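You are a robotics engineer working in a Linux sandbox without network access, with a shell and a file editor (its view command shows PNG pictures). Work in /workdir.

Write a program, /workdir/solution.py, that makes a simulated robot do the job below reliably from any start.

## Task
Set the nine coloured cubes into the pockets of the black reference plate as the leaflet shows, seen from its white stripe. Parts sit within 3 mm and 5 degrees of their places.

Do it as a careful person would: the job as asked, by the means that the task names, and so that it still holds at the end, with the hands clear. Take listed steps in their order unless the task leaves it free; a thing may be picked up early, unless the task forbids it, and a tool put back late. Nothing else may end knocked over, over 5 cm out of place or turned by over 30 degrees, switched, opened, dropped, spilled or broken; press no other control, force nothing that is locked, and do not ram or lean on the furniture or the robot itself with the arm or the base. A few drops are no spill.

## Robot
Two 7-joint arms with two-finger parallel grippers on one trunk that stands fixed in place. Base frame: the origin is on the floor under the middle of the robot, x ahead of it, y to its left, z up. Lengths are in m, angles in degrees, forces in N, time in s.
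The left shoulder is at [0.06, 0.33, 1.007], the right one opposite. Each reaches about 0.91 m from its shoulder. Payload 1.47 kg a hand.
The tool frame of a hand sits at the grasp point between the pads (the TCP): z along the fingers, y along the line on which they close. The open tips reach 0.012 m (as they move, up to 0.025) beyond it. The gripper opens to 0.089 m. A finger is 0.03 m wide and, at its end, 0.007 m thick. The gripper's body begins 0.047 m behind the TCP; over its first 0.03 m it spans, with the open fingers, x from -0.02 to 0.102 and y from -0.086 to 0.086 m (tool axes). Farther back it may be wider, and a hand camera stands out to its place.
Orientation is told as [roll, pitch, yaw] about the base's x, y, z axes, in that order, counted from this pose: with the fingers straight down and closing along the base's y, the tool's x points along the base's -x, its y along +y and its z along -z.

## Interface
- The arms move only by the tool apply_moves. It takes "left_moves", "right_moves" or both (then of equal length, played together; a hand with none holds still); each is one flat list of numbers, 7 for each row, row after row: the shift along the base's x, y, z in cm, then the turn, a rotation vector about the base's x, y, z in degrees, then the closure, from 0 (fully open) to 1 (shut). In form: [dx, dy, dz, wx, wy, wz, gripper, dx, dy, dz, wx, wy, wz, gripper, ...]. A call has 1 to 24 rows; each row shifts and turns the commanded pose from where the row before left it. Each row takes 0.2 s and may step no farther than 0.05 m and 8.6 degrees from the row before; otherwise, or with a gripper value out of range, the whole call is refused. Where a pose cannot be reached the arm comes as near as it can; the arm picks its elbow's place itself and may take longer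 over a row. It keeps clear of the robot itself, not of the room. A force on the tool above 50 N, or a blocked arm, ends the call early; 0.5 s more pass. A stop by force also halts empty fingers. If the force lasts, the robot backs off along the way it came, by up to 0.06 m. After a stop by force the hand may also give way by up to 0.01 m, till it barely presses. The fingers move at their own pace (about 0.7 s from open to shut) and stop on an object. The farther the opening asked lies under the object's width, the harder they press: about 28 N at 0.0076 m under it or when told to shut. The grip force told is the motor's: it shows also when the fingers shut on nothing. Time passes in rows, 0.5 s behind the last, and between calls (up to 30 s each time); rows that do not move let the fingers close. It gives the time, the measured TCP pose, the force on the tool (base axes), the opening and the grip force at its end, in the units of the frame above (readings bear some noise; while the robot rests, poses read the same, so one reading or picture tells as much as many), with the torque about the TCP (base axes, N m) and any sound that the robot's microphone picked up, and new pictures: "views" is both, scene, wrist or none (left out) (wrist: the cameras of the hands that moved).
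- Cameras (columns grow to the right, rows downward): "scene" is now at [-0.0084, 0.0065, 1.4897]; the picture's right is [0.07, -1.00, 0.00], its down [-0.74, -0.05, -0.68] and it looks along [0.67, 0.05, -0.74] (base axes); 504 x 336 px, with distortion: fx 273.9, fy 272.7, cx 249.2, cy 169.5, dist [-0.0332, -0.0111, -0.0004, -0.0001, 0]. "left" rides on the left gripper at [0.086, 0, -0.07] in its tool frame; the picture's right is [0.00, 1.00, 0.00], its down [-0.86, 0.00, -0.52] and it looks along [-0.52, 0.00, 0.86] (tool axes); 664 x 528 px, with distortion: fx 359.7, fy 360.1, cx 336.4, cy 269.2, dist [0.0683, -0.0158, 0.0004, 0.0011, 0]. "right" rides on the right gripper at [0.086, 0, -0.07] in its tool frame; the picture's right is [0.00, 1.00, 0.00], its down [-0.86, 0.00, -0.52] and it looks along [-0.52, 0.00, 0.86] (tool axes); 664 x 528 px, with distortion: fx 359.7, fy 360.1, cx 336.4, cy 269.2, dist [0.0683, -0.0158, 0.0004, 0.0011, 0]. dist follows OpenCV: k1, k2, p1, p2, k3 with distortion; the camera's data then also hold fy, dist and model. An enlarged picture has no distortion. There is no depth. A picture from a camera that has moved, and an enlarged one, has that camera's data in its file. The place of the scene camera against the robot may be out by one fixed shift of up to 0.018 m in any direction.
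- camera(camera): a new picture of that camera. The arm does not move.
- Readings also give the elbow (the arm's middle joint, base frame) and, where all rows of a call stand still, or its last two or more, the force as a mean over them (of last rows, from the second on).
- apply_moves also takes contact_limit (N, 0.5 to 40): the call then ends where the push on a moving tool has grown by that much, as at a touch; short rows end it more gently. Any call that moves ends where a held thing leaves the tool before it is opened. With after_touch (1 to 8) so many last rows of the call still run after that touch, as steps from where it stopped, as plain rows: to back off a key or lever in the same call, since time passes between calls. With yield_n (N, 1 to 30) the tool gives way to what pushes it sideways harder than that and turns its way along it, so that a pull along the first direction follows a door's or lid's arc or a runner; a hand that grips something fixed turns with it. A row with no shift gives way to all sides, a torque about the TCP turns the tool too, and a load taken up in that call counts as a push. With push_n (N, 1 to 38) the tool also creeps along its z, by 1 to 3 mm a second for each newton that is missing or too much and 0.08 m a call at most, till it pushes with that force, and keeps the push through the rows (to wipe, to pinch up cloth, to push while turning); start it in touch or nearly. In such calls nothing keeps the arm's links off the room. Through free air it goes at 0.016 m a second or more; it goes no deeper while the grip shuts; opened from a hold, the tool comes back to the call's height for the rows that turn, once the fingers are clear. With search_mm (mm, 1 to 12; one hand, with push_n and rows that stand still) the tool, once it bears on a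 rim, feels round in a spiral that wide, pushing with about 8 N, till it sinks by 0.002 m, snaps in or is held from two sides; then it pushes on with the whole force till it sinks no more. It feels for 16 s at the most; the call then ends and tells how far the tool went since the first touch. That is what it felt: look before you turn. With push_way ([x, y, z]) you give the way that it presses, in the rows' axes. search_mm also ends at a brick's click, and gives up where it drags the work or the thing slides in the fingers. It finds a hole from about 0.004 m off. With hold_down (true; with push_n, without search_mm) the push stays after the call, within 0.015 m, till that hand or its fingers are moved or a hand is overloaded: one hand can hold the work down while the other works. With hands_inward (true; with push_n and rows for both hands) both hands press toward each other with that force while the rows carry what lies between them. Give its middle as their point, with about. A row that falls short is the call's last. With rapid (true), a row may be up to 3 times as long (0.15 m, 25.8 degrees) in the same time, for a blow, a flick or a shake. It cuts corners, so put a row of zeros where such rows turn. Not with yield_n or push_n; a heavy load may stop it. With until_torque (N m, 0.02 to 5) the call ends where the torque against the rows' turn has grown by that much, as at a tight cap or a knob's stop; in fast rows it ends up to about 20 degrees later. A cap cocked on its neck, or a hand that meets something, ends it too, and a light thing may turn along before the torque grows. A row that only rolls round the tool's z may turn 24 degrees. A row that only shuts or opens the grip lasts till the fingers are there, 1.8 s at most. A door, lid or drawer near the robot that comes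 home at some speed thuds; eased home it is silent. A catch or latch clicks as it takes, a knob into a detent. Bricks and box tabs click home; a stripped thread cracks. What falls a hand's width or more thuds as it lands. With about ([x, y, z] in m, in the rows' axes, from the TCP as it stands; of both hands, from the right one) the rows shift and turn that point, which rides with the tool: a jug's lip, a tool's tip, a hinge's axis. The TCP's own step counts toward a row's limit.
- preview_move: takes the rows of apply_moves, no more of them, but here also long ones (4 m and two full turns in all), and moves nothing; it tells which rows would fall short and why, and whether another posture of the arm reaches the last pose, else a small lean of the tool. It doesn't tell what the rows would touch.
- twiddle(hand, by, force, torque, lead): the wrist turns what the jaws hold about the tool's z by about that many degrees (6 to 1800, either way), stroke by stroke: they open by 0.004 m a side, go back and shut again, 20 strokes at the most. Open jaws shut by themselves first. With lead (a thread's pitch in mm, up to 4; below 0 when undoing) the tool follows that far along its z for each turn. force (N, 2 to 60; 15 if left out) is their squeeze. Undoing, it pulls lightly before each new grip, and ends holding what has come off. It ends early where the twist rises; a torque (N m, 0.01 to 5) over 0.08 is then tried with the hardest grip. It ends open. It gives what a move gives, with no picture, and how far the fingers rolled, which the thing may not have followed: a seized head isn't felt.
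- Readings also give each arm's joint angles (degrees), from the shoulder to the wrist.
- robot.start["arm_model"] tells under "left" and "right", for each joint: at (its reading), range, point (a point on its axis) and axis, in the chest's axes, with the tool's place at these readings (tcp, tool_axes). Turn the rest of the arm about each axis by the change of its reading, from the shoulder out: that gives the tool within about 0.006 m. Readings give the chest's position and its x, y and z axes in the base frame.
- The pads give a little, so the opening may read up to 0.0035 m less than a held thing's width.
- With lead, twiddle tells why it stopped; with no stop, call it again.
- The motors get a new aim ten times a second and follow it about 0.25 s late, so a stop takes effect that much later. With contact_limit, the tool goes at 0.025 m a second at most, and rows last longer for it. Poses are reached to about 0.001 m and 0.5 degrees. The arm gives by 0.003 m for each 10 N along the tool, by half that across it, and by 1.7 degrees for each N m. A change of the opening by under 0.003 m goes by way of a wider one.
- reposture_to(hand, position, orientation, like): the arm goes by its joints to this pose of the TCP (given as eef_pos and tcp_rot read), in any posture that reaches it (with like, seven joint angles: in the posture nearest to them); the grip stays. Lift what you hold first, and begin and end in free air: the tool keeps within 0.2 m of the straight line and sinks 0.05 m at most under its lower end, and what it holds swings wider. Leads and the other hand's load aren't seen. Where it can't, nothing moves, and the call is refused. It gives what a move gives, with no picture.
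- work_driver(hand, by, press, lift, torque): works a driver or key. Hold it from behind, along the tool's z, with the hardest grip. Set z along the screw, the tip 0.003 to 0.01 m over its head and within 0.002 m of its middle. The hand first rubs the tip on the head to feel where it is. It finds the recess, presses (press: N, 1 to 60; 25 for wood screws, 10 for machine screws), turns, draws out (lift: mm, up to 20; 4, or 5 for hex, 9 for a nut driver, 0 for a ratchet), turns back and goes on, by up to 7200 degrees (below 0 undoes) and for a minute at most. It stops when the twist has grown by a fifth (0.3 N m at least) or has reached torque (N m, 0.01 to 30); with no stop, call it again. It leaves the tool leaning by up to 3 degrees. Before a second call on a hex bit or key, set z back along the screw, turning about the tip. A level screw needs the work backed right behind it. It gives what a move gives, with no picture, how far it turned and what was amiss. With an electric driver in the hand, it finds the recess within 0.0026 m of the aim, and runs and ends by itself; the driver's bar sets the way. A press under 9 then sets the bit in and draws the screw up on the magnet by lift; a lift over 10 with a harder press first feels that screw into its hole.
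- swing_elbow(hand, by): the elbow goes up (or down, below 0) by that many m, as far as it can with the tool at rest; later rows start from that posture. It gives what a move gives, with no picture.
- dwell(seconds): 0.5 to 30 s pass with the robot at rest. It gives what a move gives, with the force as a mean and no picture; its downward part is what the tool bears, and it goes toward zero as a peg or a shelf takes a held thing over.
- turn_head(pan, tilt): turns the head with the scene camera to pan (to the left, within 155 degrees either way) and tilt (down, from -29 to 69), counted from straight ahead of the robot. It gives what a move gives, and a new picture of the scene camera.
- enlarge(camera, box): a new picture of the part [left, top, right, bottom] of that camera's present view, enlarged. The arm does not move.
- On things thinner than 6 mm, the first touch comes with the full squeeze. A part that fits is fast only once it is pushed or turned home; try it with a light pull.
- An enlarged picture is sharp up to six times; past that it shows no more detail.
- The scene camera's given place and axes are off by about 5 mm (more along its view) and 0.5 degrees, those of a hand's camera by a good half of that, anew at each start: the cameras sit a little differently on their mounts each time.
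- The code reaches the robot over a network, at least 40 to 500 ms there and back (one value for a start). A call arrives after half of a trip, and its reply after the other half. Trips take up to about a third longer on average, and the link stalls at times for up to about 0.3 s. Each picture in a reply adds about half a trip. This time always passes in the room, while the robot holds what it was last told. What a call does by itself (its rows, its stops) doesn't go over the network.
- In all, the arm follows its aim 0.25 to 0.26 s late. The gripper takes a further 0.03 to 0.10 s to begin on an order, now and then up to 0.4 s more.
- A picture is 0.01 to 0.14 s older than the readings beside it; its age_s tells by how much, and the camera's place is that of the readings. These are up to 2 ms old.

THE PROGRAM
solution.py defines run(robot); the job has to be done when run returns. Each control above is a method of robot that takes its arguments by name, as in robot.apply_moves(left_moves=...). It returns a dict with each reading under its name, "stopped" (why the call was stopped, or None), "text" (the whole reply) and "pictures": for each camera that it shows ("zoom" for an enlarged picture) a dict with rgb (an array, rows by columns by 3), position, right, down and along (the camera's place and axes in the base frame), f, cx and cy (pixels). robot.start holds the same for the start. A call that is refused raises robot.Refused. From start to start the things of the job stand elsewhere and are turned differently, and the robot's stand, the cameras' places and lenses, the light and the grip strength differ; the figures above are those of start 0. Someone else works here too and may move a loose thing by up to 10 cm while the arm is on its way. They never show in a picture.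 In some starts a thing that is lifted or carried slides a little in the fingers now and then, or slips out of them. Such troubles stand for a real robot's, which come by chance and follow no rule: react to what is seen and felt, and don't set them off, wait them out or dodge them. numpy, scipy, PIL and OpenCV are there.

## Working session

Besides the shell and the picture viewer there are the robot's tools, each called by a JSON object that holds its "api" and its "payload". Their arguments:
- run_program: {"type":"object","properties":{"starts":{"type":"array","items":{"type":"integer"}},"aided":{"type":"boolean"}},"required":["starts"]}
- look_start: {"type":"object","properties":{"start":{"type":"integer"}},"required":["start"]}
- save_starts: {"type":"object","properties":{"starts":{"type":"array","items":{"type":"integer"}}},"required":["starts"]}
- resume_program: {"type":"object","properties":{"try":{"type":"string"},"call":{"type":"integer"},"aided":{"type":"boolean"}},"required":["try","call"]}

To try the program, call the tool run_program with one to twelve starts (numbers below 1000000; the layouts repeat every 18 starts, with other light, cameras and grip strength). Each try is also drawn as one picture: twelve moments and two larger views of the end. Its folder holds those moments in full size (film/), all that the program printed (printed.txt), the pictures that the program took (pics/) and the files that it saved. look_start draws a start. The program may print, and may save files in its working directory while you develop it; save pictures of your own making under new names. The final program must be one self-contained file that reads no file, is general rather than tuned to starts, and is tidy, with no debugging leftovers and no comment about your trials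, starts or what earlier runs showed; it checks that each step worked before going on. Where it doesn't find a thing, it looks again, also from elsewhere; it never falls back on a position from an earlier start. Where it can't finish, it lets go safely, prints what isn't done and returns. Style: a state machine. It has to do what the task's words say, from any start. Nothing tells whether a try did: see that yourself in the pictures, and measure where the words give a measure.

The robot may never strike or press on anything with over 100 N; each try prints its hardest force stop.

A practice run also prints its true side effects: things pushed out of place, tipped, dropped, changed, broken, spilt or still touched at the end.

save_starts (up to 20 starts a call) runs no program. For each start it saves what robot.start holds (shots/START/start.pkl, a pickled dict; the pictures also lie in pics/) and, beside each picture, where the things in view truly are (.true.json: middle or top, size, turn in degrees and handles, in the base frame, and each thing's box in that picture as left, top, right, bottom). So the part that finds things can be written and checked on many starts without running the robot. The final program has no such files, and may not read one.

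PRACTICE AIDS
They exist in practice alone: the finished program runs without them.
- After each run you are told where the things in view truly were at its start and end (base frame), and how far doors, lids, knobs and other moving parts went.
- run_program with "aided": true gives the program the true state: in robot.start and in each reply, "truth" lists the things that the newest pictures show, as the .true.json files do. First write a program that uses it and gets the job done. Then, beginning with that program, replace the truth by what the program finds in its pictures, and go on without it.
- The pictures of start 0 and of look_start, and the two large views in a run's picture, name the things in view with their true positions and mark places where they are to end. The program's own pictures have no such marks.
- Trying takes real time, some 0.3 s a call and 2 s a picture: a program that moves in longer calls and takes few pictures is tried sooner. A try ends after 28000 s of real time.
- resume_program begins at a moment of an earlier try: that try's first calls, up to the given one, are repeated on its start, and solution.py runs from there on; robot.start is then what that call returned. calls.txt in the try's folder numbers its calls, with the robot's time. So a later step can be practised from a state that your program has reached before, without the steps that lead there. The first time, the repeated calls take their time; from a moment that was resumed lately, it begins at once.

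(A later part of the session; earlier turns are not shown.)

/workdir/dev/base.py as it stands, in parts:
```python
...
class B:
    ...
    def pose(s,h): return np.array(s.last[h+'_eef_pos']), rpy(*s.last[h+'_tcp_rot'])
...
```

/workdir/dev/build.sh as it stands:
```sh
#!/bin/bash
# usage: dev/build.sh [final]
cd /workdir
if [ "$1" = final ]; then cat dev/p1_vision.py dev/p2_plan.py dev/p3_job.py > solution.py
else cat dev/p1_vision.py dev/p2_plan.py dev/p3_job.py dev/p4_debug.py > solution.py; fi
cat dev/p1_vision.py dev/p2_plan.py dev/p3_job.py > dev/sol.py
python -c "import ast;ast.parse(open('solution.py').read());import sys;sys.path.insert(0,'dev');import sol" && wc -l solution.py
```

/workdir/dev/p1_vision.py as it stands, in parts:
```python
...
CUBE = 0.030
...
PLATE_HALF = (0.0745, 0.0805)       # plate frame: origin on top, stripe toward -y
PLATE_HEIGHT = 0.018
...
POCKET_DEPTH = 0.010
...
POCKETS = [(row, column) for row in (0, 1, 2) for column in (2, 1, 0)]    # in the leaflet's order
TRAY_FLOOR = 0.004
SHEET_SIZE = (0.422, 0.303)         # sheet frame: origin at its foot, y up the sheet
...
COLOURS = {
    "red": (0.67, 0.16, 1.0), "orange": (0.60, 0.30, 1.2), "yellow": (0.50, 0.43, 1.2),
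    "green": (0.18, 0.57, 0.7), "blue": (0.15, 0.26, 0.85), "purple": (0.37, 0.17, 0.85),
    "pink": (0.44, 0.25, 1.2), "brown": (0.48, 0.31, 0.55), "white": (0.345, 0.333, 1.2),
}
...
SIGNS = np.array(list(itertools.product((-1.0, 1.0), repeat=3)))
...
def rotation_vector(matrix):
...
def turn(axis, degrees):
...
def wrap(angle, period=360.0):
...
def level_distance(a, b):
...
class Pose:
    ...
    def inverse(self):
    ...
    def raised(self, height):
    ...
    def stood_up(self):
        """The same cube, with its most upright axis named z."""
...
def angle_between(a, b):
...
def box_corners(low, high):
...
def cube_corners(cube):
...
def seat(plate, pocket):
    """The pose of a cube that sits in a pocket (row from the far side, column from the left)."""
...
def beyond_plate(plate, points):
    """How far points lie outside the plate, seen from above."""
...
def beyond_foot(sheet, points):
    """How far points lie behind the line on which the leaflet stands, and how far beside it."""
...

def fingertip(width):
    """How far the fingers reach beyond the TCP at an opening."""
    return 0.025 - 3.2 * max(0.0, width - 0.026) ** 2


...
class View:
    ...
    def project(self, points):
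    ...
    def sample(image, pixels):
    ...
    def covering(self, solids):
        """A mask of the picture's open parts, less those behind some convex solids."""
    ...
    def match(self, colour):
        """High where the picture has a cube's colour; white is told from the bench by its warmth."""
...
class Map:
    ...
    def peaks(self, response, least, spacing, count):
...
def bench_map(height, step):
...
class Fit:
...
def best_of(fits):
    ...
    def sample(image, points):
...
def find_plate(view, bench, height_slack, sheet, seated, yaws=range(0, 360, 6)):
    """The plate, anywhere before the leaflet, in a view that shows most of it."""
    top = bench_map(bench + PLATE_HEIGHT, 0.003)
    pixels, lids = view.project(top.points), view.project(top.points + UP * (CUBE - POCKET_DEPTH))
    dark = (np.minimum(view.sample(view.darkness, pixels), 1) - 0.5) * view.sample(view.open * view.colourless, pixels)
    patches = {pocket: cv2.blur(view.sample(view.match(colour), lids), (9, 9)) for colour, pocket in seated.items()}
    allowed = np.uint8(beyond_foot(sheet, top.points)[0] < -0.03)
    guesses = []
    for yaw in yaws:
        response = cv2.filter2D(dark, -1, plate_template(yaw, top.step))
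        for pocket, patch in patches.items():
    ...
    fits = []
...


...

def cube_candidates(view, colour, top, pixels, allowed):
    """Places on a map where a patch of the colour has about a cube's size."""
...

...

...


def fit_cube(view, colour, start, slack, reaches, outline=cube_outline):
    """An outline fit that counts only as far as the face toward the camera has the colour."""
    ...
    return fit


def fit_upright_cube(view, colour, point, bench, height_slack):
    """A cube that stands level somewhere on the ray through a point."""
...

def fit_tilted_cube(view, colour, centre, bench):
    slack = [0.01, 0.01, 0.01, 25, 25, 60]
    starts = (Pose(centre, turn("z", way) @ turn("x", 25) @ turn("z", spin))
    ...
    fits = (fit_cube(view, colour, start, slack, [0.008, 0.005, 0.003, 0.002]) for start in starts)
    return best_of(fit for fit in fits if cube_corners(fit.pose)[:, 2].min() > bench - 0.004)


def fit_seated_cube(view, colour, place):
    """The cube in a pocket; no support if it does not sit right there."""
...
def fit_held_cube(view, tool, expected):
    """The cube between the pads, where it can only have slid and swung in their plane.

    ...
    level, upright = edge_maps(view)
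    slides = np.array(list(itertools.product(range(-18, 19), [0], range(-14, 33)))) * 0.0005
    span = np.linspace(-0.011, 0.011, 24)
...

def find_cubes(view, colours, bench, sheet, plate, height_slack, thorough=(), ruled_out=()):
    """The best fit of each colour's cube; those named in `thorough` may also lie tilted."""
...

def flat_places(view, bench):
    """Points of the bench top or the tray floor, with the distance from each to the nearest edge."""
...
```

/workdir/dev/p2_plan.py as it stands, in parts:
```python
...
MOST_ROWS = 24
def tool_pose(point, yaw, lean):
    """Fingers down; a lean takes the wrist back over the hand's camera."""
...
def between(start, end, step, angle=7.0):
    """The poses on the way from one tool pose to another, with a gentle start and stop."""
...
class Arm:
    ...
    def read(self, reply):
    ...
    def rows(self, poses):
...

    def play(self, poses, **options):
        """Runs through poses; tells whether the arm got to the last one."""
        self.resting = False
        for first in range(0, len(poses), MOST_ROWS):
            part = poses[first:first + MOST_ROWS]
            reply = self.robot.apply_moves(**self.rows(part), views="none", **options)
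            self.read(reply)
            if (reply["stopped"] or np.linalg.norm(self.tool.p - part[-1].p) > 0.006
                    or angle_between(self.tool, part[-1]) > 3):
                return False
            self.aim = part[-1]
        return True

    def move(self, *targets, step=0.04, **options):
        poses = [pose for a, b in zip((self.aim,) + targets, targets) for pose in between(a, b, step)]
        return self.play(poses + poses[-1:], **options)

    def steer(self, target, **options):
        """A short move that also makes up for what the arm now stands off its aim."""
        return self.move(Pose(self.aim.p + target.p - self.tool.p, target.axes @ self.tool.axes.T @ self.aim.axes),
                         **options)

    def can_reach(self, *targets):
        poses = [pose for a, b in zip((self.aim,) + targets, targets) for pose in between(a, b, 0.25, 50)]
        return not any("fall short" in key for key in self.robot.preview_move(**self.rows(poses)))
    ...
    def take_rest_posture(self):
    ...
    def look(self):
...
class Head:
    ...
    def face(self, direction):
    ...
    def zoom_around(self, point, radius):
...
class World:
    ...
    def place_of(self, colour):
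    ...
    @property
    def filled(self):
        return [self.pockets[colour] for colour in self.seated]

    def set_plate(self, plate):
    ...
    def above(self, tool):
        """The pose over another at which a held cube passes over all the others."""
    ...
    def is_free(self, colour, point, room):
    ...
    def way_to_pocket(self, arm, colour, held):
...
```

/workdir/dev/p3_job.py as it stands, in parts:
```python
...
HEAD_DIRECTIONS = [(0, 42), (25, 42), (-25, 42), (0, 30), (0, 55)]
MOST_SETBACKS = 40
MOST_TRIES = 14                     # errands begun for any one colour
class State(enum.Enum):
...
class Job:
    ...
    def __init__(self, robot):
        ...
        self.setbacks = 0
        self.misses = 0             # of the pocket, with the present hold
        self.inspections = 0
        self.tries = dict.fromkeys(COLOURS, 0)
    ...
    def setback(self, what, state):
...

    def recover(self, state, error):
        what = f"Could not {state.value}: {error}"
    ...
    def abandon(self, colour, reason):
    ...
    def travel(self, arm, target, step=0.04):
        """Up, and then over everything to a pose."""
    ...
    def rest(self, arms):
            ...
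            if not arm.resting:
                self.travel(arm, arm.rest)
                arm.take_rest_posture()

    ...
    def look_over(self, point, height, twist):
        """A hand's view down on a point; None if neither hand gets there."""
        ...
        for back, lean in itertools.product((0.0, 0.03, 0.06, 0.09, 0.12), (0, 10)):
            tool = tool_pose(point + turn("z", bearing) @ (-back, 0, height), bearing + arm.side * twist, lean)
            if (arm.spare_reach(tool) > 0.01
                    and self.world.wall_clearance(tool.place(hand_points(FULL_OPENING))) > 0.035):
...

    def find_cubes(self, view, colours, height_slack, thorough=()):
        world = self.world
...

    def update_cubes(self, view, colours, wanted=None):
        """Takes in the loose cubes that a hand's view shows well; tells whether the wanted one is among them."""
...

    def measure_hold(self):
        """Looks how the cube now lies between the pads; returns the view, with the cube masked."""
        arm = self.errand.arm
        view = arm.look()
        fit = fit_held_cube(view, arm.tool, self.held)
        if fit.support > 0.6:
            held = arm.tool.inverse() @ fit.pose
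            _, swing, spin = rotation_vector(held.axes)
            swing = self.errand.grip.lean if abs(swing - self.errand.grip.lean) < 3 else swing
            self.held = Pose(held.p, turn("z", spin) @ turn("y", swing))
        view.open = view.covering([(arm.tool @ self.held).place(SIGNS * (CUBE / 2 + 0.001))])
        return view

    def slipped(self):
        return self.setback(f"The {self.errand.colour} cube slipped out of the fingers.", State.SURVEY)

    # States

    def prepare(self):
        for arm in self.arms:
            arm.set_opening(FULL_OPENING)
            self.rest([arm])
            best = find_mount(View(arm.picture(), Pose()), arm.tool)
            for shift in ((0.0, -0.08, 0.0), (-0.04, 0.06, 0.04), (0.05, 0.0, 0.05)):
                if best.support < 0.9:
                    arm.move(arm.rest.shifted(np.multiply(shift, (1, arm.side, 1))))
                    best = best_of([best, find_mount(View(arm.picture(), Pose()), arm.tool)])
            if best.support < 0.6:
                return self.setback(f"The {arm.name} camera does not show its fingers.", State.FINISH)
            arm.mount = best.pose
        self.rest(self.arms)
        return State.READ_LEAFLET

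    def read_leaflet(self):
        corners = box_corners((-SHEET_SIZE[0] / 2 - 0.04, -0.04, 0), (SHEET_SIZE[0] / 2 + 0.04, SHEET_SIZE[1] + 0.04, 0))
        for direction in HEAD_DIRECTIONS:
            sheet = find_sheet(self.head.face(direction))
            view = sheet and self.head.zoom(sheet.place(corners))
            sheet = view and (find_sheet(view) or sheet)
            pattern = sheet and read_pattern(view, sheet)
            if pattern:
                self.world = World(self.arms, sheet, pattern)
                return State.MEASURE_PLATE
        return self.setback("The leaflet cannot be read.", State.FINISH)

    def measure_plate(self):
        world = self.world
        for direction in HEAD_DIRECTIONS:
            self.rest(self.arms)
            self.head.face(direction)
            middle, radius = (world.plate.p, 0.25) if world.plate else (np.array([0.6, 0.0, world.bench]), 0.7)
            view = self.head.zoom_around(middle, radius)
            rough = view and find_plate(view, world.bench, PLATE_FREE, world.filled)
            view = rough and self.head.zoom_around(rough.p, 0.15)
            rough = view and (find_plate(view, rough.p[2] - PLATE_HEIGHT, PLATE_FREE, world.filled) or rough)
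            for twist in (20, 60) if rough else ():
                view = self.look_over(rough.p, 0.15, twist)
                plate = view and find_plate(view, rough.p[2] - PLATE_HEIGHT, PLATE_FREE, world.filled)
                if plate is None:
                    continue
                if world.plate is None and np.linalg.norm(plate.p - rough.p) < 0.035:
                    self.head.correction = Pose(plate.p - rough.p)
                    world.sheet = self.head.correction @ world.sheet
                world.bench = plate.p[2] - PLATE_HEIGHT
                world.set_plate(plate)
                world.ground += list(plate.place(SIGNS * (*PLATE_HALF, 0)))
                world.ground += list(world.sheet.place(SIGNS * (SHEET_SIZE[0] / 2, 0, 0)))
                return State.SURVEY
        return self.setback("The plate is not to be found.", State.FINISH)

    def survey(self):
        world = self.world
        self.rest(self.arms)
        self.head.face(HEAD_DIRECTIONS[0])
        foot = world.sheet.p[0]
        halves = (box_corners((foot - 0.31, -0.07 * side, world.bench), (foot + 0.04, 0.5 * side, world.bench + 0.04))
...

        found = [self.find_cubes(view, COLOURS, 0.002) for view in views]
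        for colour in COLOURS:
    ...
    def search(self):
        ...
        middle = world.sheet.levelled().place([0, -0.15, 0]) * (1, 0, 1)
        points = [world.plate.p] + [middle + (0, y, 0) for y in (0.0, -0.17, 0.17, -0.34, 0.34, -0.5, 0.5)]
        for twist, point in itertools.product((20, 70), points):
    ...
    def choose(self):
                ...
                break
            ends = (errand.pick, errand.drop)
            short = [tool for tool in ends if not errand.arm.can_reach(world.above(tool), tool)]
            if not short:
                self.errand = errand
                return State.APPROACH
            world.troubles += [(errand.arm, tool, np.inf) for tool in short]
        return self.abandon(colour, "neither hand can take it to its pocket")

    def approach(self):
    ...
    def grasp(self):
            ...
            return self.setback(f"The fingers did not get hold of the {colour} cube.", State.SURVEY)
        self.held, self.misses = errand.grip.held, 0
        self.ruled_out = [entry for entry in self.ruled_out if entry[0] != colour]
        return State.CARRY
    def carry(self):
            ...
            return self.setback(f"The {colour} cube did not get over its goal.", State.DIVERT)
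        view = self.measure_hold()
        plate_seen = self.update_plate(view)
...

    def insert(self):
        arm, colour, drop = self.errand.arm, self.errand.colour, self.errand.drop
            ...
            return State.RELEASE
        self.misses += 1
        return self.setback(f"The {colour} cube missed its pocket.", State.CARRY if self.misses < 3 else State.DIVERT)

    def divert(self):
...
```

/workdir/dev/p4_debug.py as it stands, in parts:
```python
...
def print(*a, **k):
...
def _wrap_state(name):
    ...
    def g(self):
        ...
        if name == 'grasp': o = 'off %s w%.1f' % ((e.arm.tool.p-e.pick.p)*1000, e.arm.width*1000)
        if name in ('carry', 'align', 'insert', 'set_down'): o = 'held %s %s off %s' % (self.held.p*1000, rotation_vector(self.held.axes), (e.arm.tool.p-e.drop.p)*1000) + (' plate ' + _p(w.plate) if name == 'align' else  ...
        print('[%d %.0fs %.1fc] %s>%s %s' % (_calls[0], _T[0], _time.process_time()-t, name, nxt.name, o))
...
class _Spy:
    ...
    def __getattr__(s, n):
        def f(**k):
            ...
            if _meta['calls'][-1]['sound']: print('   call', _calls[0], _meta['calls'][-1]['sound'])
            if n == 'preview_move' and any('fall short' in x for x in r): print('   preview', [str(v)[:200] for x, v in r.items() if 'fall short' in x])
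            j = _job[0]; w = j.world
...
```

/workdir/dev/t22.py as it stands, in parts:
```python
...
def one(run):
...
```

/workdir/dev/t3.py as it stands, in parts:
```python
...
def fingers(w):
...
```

{"api": "resume_program", "payload": {"try": "010_start35", "call": 47, "aided": true}}

```text
start 35: the program ran to its end; ended at 83 s after 15 calls; force stops 0; side effects: ref white is still touched; picture: runs/011_start35/film.png
truly, at the start (base frame, m): reference plate middle [0.521, 0.193, 0.859], turned -9.0 degrees; reference cube middle [0.492, -0.075, 0.869], turned 30.0 degrees; reference cube middle [0.623, -0.257, 0.865], turned 8.0 degrees; reference cube middle [0.59, -0.019, 0.869], turned -83.0 degrees; reference cube middle [0.431, -0.087, 0.865], turned 91.0 degrees; reference cube middle [0.562, -0.282, 0.865], turned 15.0 degrees; reference cube middle [0.541, -0.095, 0.869], turned -87.0 degrees; reference cube middle [0.482, -0.263, 0.865], turned -113.0 degrees; reference cube middle [0.501, -0.165, 0.869], turned -56.0 degrees; reference cube middle [0.424, -0.014, 0.865], turned 125.0 degrees; shallow tray middle [0.535, -0.085, 0.857], turned -90.0 degrees; electric screwdriver middle [0.691, -0.311, 0.938], turned 72.0 degrees; screwdriver stand middle [0.697, -0.293, 0.889], turned -108.0 degrees
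truly, at the end (base frame, m): reference plate middle [0.521, 0.193, 0.859], turned -9.0 degrees; reference cube middle [0.492, -0.075, 0.869], turned 30.0 degrees; reference cube middle [0.787, -0.257, 0.999], turned 8.0 degrees; reference cube middle [0.576, 0.237, 0.873], turned -10.0 degrees; reference cube middle [0.431, -0.087, 0.865], turned 91.0 degrees; reference cube middle [0.562, -0.282, 0.865], turned 15.0 degrees; reference cube middle [0.541, -0.095, 0.869], turned -87.0 degrees; reference cube middle [0.482, -0.263, 0.865], turned -113.0 degrees; reference cube middle [0.501, -0.165, 0.869], turned -56.0 degrees; reference cube middle [0.424, -0.014, 0.865], turned 125.0 degrees; electric screwdriver middle [0.691, -0.311, 0.938], turned 72.0 degrees; screwdriver stand middle [0.697, -0.293, 0.889], turned -108.0 degrees; rubber grommet middle [0.9, -0.184, 0.853], turned -90.0 degrees; power switch middle [0.74, -0.485, 0.918], turned to 90.0 degrees (shut 0.0, open 90.0); leaflet middle [0.772, 0.005, 0.983], turned -89.0 degrees; cube cradle middle [0.92, -0.026, 0.874], turned -91.0 degrees
truly, parts that move: power switch turns from 0 (shut) to 90 (open) degrees: 90 at the start, 90 to 90 on the way, 90 at the end; clamp switch turns from -25 (shut) to 25 (open) degrees: -25 at the start, -25 to -25 on the way, -25 at the end
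, 'yaw': -9.0, 'tilt': 0, 'foot_top_z': [0.85, 0.869]}, {'name': 'reference cube', 'centre': [0.492, -0.075, 0.869], 'size': [0.03, 0.03, 0.03], 'yaw': 30.0, 'tilt': 0, 'foot_top_z': [0.854, 0.884]}, {'name': 'reference cube', 'centre': [0.802, -0.257, 1.0], 'size': [0.03, 0.03, 0.03], 'yaw': 8.0, 'tilt': 3, 'foot_top_z': [0.98"}
(1.5, 0, 0) 1 [ 809.3 -258.  1030.4] {'stopped': 'None', 't': '80.2', 'truth': "[{'name': 'reference plate', 'centre': [0.521, 0.193, 0.859], 'size': [0.149, 0.161, 0.019], 'yaw': -9.0, 'tilt': 0, 'foot_top_z': [0.85, 0.869]}, {'name': 'reference cube', 'centre': [0.492, -0.075, 0.869], 'size': [0.03, 0.03, 0.03], 'yaw': 30.0, 'tilt': 0, 'foot_top_z': [0.854, 0.884]}, {'name': 'reference cube', 'centre': [0.817, -0.257, 0.999], 'size': [0.03, 0.03, 0.03], 'yaw': 8.0, 'tilt': 3, 'foot_top_z': [0."}
(1.5, 0, 0) 1 [ 818.3 -258.2 1031.6] {'stopped': 'None', 't': '81.2', 'right hand out of reach, approached as far as the arm can': 'row 1 (row 1: joint 1, 7 at its end (1 is at the shoulder); short by 0.006 m and 0.0 degrees)', 'truth': "[{'name': 'reference plate', 'centre': [0.521, 0.193, 0.859], 'size': [0.149, 0.161, 0.019], 'yaw': -9.0, 'tilt': 0, 'foot_top_z': [0.85, 0.869]}, {'name': 'reference cube', 'centre': [0.492, -0.075, 0.869], 'size': [0.03, 0.03, 0.03], 'yaw': 30.0, 'tilt': 0, 'foot_top_z': [0.854, 0.884]}, {'name': 'reference cube', 'centre': [0.827, -0.257, 1.0], 'size': [0.03, 0.03, 0.03], 'yaw': 8.0, 'tilt': 3, 'foot_top_z': [0.98"}
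(-2, 0, 0) 1 [ 798.4 -258.4 1030.5] {'stopped': 'None', 't': '82.2', 'truth': "[{'name': 'reference plate', 'centre': [0.521, 0.193, 0.859], 'size': [0.149, 0.161, 0.019], 'yaw': -9.0, 'tilt': 0, 'foot_top_z': [0.85, 0.869]}, {'name': 'reference cube', 'centre': [0.492, -0.075, 0.869], 'size': [0.03, 0.03, 0.03], 'yaw': 30.0, 'tilt': 0, 'foot_top_z': [0.854, 0.884]}, {'name': 'reference cube', 'centre': [0.806, -0.257, 0.999], 'size': [0.03, 0.03, 0.03], 'yaw': 8.0, 'tilt': 3, 'foot_top_z': [0."}
(-2, 0, 0) 1 [ 779.2 -258.3 1031. ] {'stopped': 'None', 't': '83.2', 'truth': "[{'name': 'reference plate', 'centre': [0.521, 0.193, 0.859], 'size': [0.149, 0.161, 0.019], 'yaw': -9.0, 'tilt': 0, 'foot_top_z': [0.85, 0.869]}, {'name': 'reference cube', 'centre': [0.492, -0.075, 0.869], 'size': [0.03, 0.03, 0.03], 'yaw': 30.0, 'tilt': 0, 'foot_top_z': [0.854, 0.884]}, {'name': 'reference cube', 'centre': [0.787, -0.257, 0.999], 'size': [0.03, 0.03, 0.03], 'yaw': 8.0, 'tilt': 3, 'foot_top_z': [0."}
```

```bash
cd /workdir && sed "s/'truth': \"[^\"]*\"//" runs/011_start35/printed.txt | cut -c1-520 | head -8
```

```text
[ 614.4 -257.9  950.9] [111.1, -40.8, -91.3, 116.2, -56.4, 52.5, -144.0]
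0.25 {'stopped': 'None', 'right hand would fall short': 'row 3, 4 (row 3: joint 1 at its end (1 is at the shoulder); short by 0.068 m and 2.0 degrees; another posture of the arm reaches the last pose)', }
0.1 {'stopped': 'None', 'right hand would fall short': 'row 5, 6, 7 (row 5: joint 1 at its end (1 is at the shoulder); short by 0.026 m and 1.0 degrees; another posture of the arm reaches the last pose)', }
0.025 {'stopped': 'None', 'right hand would fall short': 'row 16, 17, 18, 19, 20, 21, 22 (row 16: joint 1 at its end (1 is at the shoulder); short by 0.019 m and 1.0 degrees; another posture of the arm reaches the last pose)', }
(0, 0, 4) 2 [ 615.7 -257.6 1031.2] {'stopped': 'None', 't': '71.3', }
(1.5, 0, 0) 6 [ 704.1 -257.7 1030.3] {'stopped': 'None', 't': '73.3', }
(1.5, 0, 0) 1 [ 719.5 -257.8 1030.4] {'stopped': 'None', 't': '74.3', }
(1.5, 0, 0) 1 [ 734.4 -257.5 1030.3] {'stopped': 'None', 't': '75.3', }
```

```bash
cd /workdir && python - <<'E'
def sub(s,a,b,n=1):
    assert s.count(a)>=1,a
    assert n==0 or s.count(a)==n,(a,s.count(a))
    return s.replace(a,b)
s=open('dev/p1_vision.py').read()
a=s.index('def find_cubes('); b=s.index('def flat_places(')
s=s[:a]+'''def find_cube(view, colour, points, bench, sheet, plate, height_slack, thorough):
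    """The best fit near any of some points; a thorough look allows for a cube that lies tilted."""
    best = best_of([])
    for point in points:
        fit = best_of([])
        if beyond_plate(plate, point) < 0:
            places = sorted((seat(plate, p) for p in POCKETS), key=lambda s: level_distance(s.p, point))
            fit = best_of(fit_seated_cube(view, colour, place) for place in places[:2])
        if fit.support < 0.7:
            fit = best_of([fit, fit_upright_cube(view, colour, point, bench, height_slack)])
        if thorough and fit.support < 0.85:
            tilted = fit_tilted_cube(view, colour, fit.pose.p if fit.support else point, bench)
            fit = tilted if tilted.merit > fit.merit + 0.12 else fit
        if before_sheet(sheet, fit.pose.p, 0.006):
            best = best_of([best, fit])
        if best.merit > 0.85:
            break
    return replace(best, pose=best.pose.stood_up())


'''+s[b:]
a=s.index('def cube_candidates('); b=s.index('def fit_cube(')
s=s[:a]+'''def cube_candidates(view, colours, bench, sheet):
    """For each colour, the places on the bench where a patch of it has about a cube's size."""
    top = bench_map(bench + CUBE / 2 + TRAY_FLOOR, 0.002)
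    pixels = view.project(top.points)
    known = view.sample(view.open, pixels)
    allowed = (before_sheet(sheet, top.points, 0.0)
               & (level_distance(top.points, view.pose.p) < 2.2 * (view.pose.p[2] - bench)))

    def mean_within(value, width):
        size = (int(width / top.step) | 1,) * 2
        return cv2.blur(value, size) / np.maximum(cv2.blur(known, size), 0.5)

    candidates = {}
    for colour in colours:
        value = view.sample(view.match(colour), pixels) * known
        response = 0.5 * (mean_within(value, 0.024) + mean_within(value, 0.038)) - mean_within(value, 0.085)
        candidates[colour] = top.peaks(response * allowed * known, 0.13, 0.03, 7 if colour == "white" else 3)
    return candidates


'''+s[b:]
s=sub(s,'''def fingertip(width):''','''def before_sheet(sheet, points, margin):
    """Which points lie on the open part of the bench, before the leaflet or beside it."""
    behind, beside = beyond_foot(sheet, points)
    return behind < np.where(beside > margin, 0.08, -margin)


def fingertip(width):''')
s=sub(s,"allowed = np.uint8(beyond_foot(sheet, top.points)[0] < -0.03)","allowed = np.uint8(before_sheet(sheet, top.points, 0.04))")
s=sub(s,"itertools.product(range(-18, 19), [0], range(-14, 33))","itertools.product(range(-24, 25), [0], range(-14, 35))")
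open('dev/p1_vision.py','w').write(s)

s=open('dev/p2_plan.py').read()
a=s.index('    def play(self'); b=s.index('    def move(self')
s=s[:a]+'''    def play(self, poses, **options):
        """Runs through poses; tells whether the arm got to the last one."""
        self.resting = False
        for first in range(0, len(poses), MOST_ROWS):
            part = poses[first:first + MOST_ROWS]
            reply = self.robot.apply_moves(**self.rows(part), views="none", **options)
            self.read(reply)
            if reply["stopped"]:
                return False
            if not any("out of reach" in key for key in reply):
                self.aim = part[-1]
        if not self.is_at(self.aim):
            aim = self.aim
            self.read(self.robot.dwell(seconds=1.0))
            self.aim = aim
        return self.is_at(poses[-1])

    def is_at(self, pose):
        return np.linalg.norm(self.tool.p - pose.p) < 0.006 and angle_between(self.tool, pose) < 3

'''+s[b:]
s=sub(s,"for pose in between(a, b, 0.25, 50)]","for pose in between(a, b, 0.25, 50)]")
s=sub(s,'''    def filled(self):
        return [self.pockets[colour] for colour in self.seated]
''','''    def filled(self):
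        return {colour: self.pockets[colour] for colour in self.seated}
''')
open('dev/p2_plan.py','w').write(s)

s=open('dev/p3_job.py').read()
s=sub(s,"MOST_SETBACKS = 40","MOST_SETBACKS = 80")
s=sub(s,'''        self.misses = 0             # of the pocket, with the present hold
''','''        self.retries = 0            # with the present hold
        self.plate_looks = 0        # since the last survey that agreed with it
''')
s=sub(s,'''    def recover(self''','''    def retry(self, what):
        """Once more from over the goal, or else by way of a free spot."""
        self.retries += 1
        return self.setback(what, State.CARRY if self.retries < 4 else State.DIVERT)

    def recover(self''')
s=sub(s,'''                self.travel(arm, arm.rest)
                arm.take_rest_posture()''','''                if not (self.travel(arm, arm.rest) or self.travel(arm, arm.rest)):
                    arm.move(arm.aim.raised(max(0.0, arm.rest.p[2] - arm.aim.p[2])))
                arm.take_rest_posture()''')
s=sub(s,'''            tool = tool_pose(point + turn("z", bearing) @ (-back, 0, height), bearing + arm.side * twist, lean)
''','''            target = tool_pose(point - turn("z", bearing) @ (back, 0, 0), bearing + arm.side * twist, lean)
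            tool = target @ Pose((0.03, 0.0, -height))
''')
a=s.index('    def find_cubes(self'); b=s.index('    def update_cubes(self')
s=s[:a]+'''    def bench_views(self, direction):
        """The head's views of the bench's left and right half, with the arms out of the way."""
        world = self.world
        self.rest(self.arms)
        self.head.face(direction)
        foot = world.sheet.p[0]
        halves = (box_corners((foot - 0.31, -0.07 * side, world.bench), (foot + 0.04, 0.5 * side, world.bench + 0.04))
                  for side in (1, -1))
        return [view for view in map(self.head.zoom, halves) if view]

    def find_cubes(self, view, colours, height_slack, thorough=()):
        """The best fit of each colour's cube, sought first where it was last seen."""
        world, found = self.world, {}
        for colour, points in cube_candidates(view, colours, world.bench, world.sheet).items():
            points = ([world.cubes[colour].p] if colour in world.cubes else []) + points
            points = [point for point in points
                      if all(level_distance(point, place) > CUBE for name, place in self.ruled_out if name == colour)]
            found[colour] = find_cube(view, colour, points, world.bench, world.sheet, world.plate, height_slack,
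                                      colour in thorough)
        return found

    def find_plate(self, view, height_slack, **options):
        world = self.world
        return view and find_plate(view, world.bench, height_slack, world.sheet, world.filled, **options)

    def track_plate(self, view):
        world = self.world
        loose = [cube for colour, cube in world.cubes.items() if colour not in world.seated]
        return track_plate(view, world.plate, world.filled, loose)

    def update_plate(self, view):
        plate = self.track_plate(view)
        if plate is not None:
            self.world.set_plate(plate)
        return plate is not None

'''+s[b:]
a=s.index('    def measure_hold(self'); b=s.index('    def slipped(self')
s=s[:a]+'''    def measure_hold(self, view):
        """Takes in how the cube now lies between the pads; tells whether the view shows it."""
        tool, lean = self.errand.arm.tool, self.errand.grip.lean
        fit = fit_held_cube(view, tool, self.held)
        if fit.support > 0.6:
            held = tool.inverse() @ fit.pose
            _, swing, spin = rotation_vector(held.axes)
            self.held = Pose(held.p, turn("z", spin) @ turn("y", lean if abs(swing - lean) < 3 else swing))
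        return fit.support > 0.6

    def past_held(self, view):
        """The view, less what the held cube hides."""
        view.open = view.covering([(self.errand.arm.tool @ self.held).place(SIGNS * (CUBE / 2 + 0.001))])
        return view

'''+s[b:]
a=s.index('    def measure_plate(self'); b=s.index('        found = [self.find_cubes(view, COLOURS')
s=s[:a]+'''    def measure_plate(self):
        """The head finds the plate and a hand measures it; the difference corrects the head's camera."""
        world = self.world
        self.plate_looks += 1
        for direction in HEAD_DIRECTIONS:
            guesses = filter(None, (self.find_plate(view, 0.0005) for view in self.bench_views(direction)))
            closer = (self.find_plate(self.head.zoom_around(guess.p, 0.15), 0.0005) for guess in guesses)
            rough = next(filter(None, closer), None)
            for twist in (20, 65) if rough else ():
                plate = self.find_plate(self.look_over(rough.p, 0.16, twist), 0.02, yaws=rough.yaw + np.arange(-4, 5, 2))
                if plate is None or np.linalg.norm(plate.p - rough.p) > 0.045:
                    continue
                shift = Pose(plate.p - rough.p)
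                self.head.correction, world.sheet = shift @ self.head.correction, shift @ world.sheet
                world.bench = plate.p[2] - PLATE_HEIGHT
                world.set_plate(plate)
                world.ground += list(plate.place(SIGNS * (*PLATE_HALF, 0)))
                world.ground += list(world.sheet.place(SIGNS * (SHEET_SIZE[0] / 2, 0, 0)))
                return State.SURVEY
        return self.setback("The plate is not to be found.", State.FINISH)

    def survey(self):
        world = self.world
        views = self.bench_views(HEAD_DIRECTIONS[0])
        plates = filter(None, map(self.track_plate, views))
        if self.plate_looks < 3 and not any(level_distance(plate.p, world.plate.p) < 0.006 for plate in plates):
            return self.setback("The plate is no longer where it was.", State.MEASURE_PLATE)
        self.plate_looks = 0

'''+s[b:]
s=sub(s,'''        points = [world.plate.p] + [middle''','''        points = [world.cubes[colour].p] if colour in world.cubes else []
        points += [world.plate.p] + [middle''')
s=sub(s,'''            ends = (errand.pick, errand.drop)
            short = [tool for tool in ends if not errand.arm.can_reach(world.above(tool), tool)]
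            if not short:
                self.errand = errand
                return State.APPROACH
            world.troubles += [(errand.arm, tool, np.inf) for tool in short]
        return self.abandon(colour, "neither hand can take it to its pocket")
''','''            arm, ends = errand.arm, (errand.pick, errand.drop)
            if arm.can_reach(world.above(errand.pick), errand.pick, *map(world.above, ends), errand.drop):
                self.errand = errand
                return State.APPROACH
            short = [(arm, tool, np.inf) for tool in ends if not arm.can_reach(world.above(tool), tool)]
            world.troubles += short or [(arm, errand.drop, 8.0)]
        self.tries[colour] += 3
        return self.setback(f"Neither hand has a way for the {colour} cube.", State.SEARCH)
''')
s=sub(s,'''        self.held, self.misses = errand.grip.held, 0
''','''        self.held, self.retries = errand.grip.held, 0
        del world.cubes[colour]
''')
a=s.index('        view = self.measure_hold()'); b=s.index('    def insert(self')
s=s[:a]+'''        view = arm.look()
        hold_seen = self.measure_hold(view)
        self.update_cubes(self.past_held(view), set(COLOURS) - {colour})
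        if errand.spot is not None:
            if world.is_free(colour, errand.spot.p, 0.045):
                return State.SET_DOWN
            return self.setback(f"The spot for the {colour} cube is no longer free.", State.DIVERT)
        if not hold_seen and self.tries[colour] < 4:
            return self.setback(f"The {colour} cube lies badly in the fingers.", State.DIVERT)
        way = world.way_to_pocket(arm, colour, self.held) if self.update_plate(view) else None
        if way is None:
            world.troubles.append((arm, errand.drop, 3.0))
            return self.setback(f"The {colour} cube cannot go into its pocket from here.", State.DIVERT)
        self.errand = replace(errand, drop=way.tool)
        if level_distance(way.tool.p, errand.drop.p) > 0.02 or angle_between(way.tool, errand.drop) > 15:
            return self.retry(f"The {colour} cube needs another way into its pocket.")
        return State.ALIGN

    def align(self):
        world, arm, colour = self.world, self.errand.arm, self.errand.colour
        if arm.tool.p[2] > self.errand.drop.p[2] + 0.04:
            arm.steer(self.errand.drop.raised(0.038))
        for _ in range(4):
            free = arm.steer(self.errand.drop.raised(POCKET_DEPTH + 0.004), step=0.005, contact_limit=5)
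            if not arm.holds_cube:
                return self.slipped()
            if not free and arm.tool.p[2] > self.errand.drop.p[2] + POCKET_DEPTH + 0.007:
                return self.retry(f"Something is in the way of the {colour} cube.")
            if not self.update_plate(self.past_held(arm.look())) and self.retries == 0:
                return self.retry("The plate is not under the hand.")
            place = world.place_of(colour)
            yaw = arm.tool.yaw + wrap(place.yaw - arm.tool.yaw, 90)
            drop = tool_pose(place.p, yaw, 0) @ self.held.inverse()
            self.errand = replace(self.errand, drop=drop)
            if level_distance(drop.p, arm.tool.p) > 0.007 or angle_between(drop, arm.tool) > 8:
                return self.retry(f"The {colour} cube is well off its pocket.")
            if level_distance((arm.tool @ self.held).p, place.p) < 0.0007 and angle_between(drop, arm.tool) < 1.5:
                break
        return State.INSERT

'''+s[b:]
s=sub(s,'''        self.misses += 1
        return self.setback(f"The {colour} cube missed its pocket.", State.CARRY if self.misses < 3 else State.DIVERT)
''','''        return self.retry(f"The {colour} cube missed its pocket.")
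''')
open('dev/p3_job.py','w').write(s)
s=open('dev/p4_debug.py').read()
s=sub(s,"('carry', 'align', 'insert', 'set_down'): o =","('carry', 'align', 'insert', 'set_down') and e: o =")
s=sub(s,"            if n == 'preview_move'","            if any('out of reach' in x for x in r): print('   call', _calls[0], [str(v)[:200] for x, v in r.items() if 'out of reach' in x])\n            if n == 'dwell': print('   call', _calls[0], 'dwell')\n            if n == 'preview_move'")
open('dev/p4_debug.py','w').write(s)
E
cat >> dev/common.py <<'E'
def find_cubes(v,colours,bench,sheet,plate,slack,thorough=(),expected={}):
    return {c:find_cube(v,c,([expected[c].p] if c in expected else [])+pts,bench,sheet,plate,slack,c in thorough) for c,pts in cube_candidates(v,colours,bench,sheet).items()}
E
dev/build.sh; python dev/t22.py runs/009* runs/010*; python dev/t21.py runs/009* runs/010* | grep -v '\[\]$'; python dev/t11.py 1 runs/009* runs/010* | cut -c1-100
```

```text
1740 solution.py
runs/009_start20 10 ['20/066_left white [143.6  52.1  34.4 -43.9  29.7  94.7  70.4]', '20/198_right brown [ -1.4   1.2   3.1  -0.1   0.2 100.  100. ]']
runs/009_start26 11 ['26/247_left brown [ -3.6  -0.4   3.   -0.3   0.  100.  100. ]']
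runs/009_start34 13 ['34/274_right brown [ -1.1   2.3   3.5  -0.1   0.2 100.  100. ]']
runs/010_start18 15 [3.1 4.2] ['18/020_zoom white [ 640.4 -101.4  866.2] e3 m0.69', '18/159_zoom white [ 640.6 -101.4  866. ] e3 m0.69']
   27/205_right orange [ 0.4 -0.5 -0.6  5.   1. ]
   35/062_right white [ 0.2  0.  -0.2  4.7  0.9]
163 2 0.19188607397254992 [('26/290_right', 5), ('26/296_right', 4), ('34/280_right', 4), ('18/140_l
```

```bash
cd /workdir && cat > dev/edit.py <<'E'
class F:
    def __init__(s,p): s.p='/workdir/dev/'+p; s.s=open(s.p).read()
    def sub(s,a,b,n=1):
        assert s.s.count(a)>=1,a
        assert n==0 or s.s.count(a)==n,(a,s.s.count(a))
        s.s=s.s.replace(a,b); return s
    def span(s,a,b,new):
        i=s.s.index(a); j=s.s.index(b,i); s.s=s.s[:i]+new+s.s[j:]; return s
    def save(s): open(s.p,'w').write(s.s)
E
python - <<'E'
import sys; sys.path.insert(0,'/workdir/dev')
from edit import F
F('p1_vision.py').sub('''def fit_tilted_cube(view, colour, centre, bench):
''','''def fit_tilted_cube(view, colour, centre, bench, plate):
    """A cube that has fallen and leans on something."""
    highest = 0.045 if beyond_plate(plate, centre) < 0.02 else 0.016
''').sub("if cube_corners(fit.pose)[:, 2].min() > bench - 0.004)","if -0.004 < cube_corners(fit.pose)[:, 2].min() - bench < highest)").sub("if fit.support else point, bench)","if fit.support else point, bench, plate)").save()
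F('p2_plan.py').sub('''                self.aim = part[-1]
        if not self.is_at''','''                self.aim = part[-1]
            elif not self.is_at(part[-1]):
                return False
        if not self.is_at''').save()
F('p3_job.py').sub("if world.is_free(colour, errand.spot.p, 0.045):","if errand.drop is errand.pick or world.is_free(colour, errand.spot.p, 0.045):").save()
E
dev/build.sh
```

```text
1744 solution.py
```

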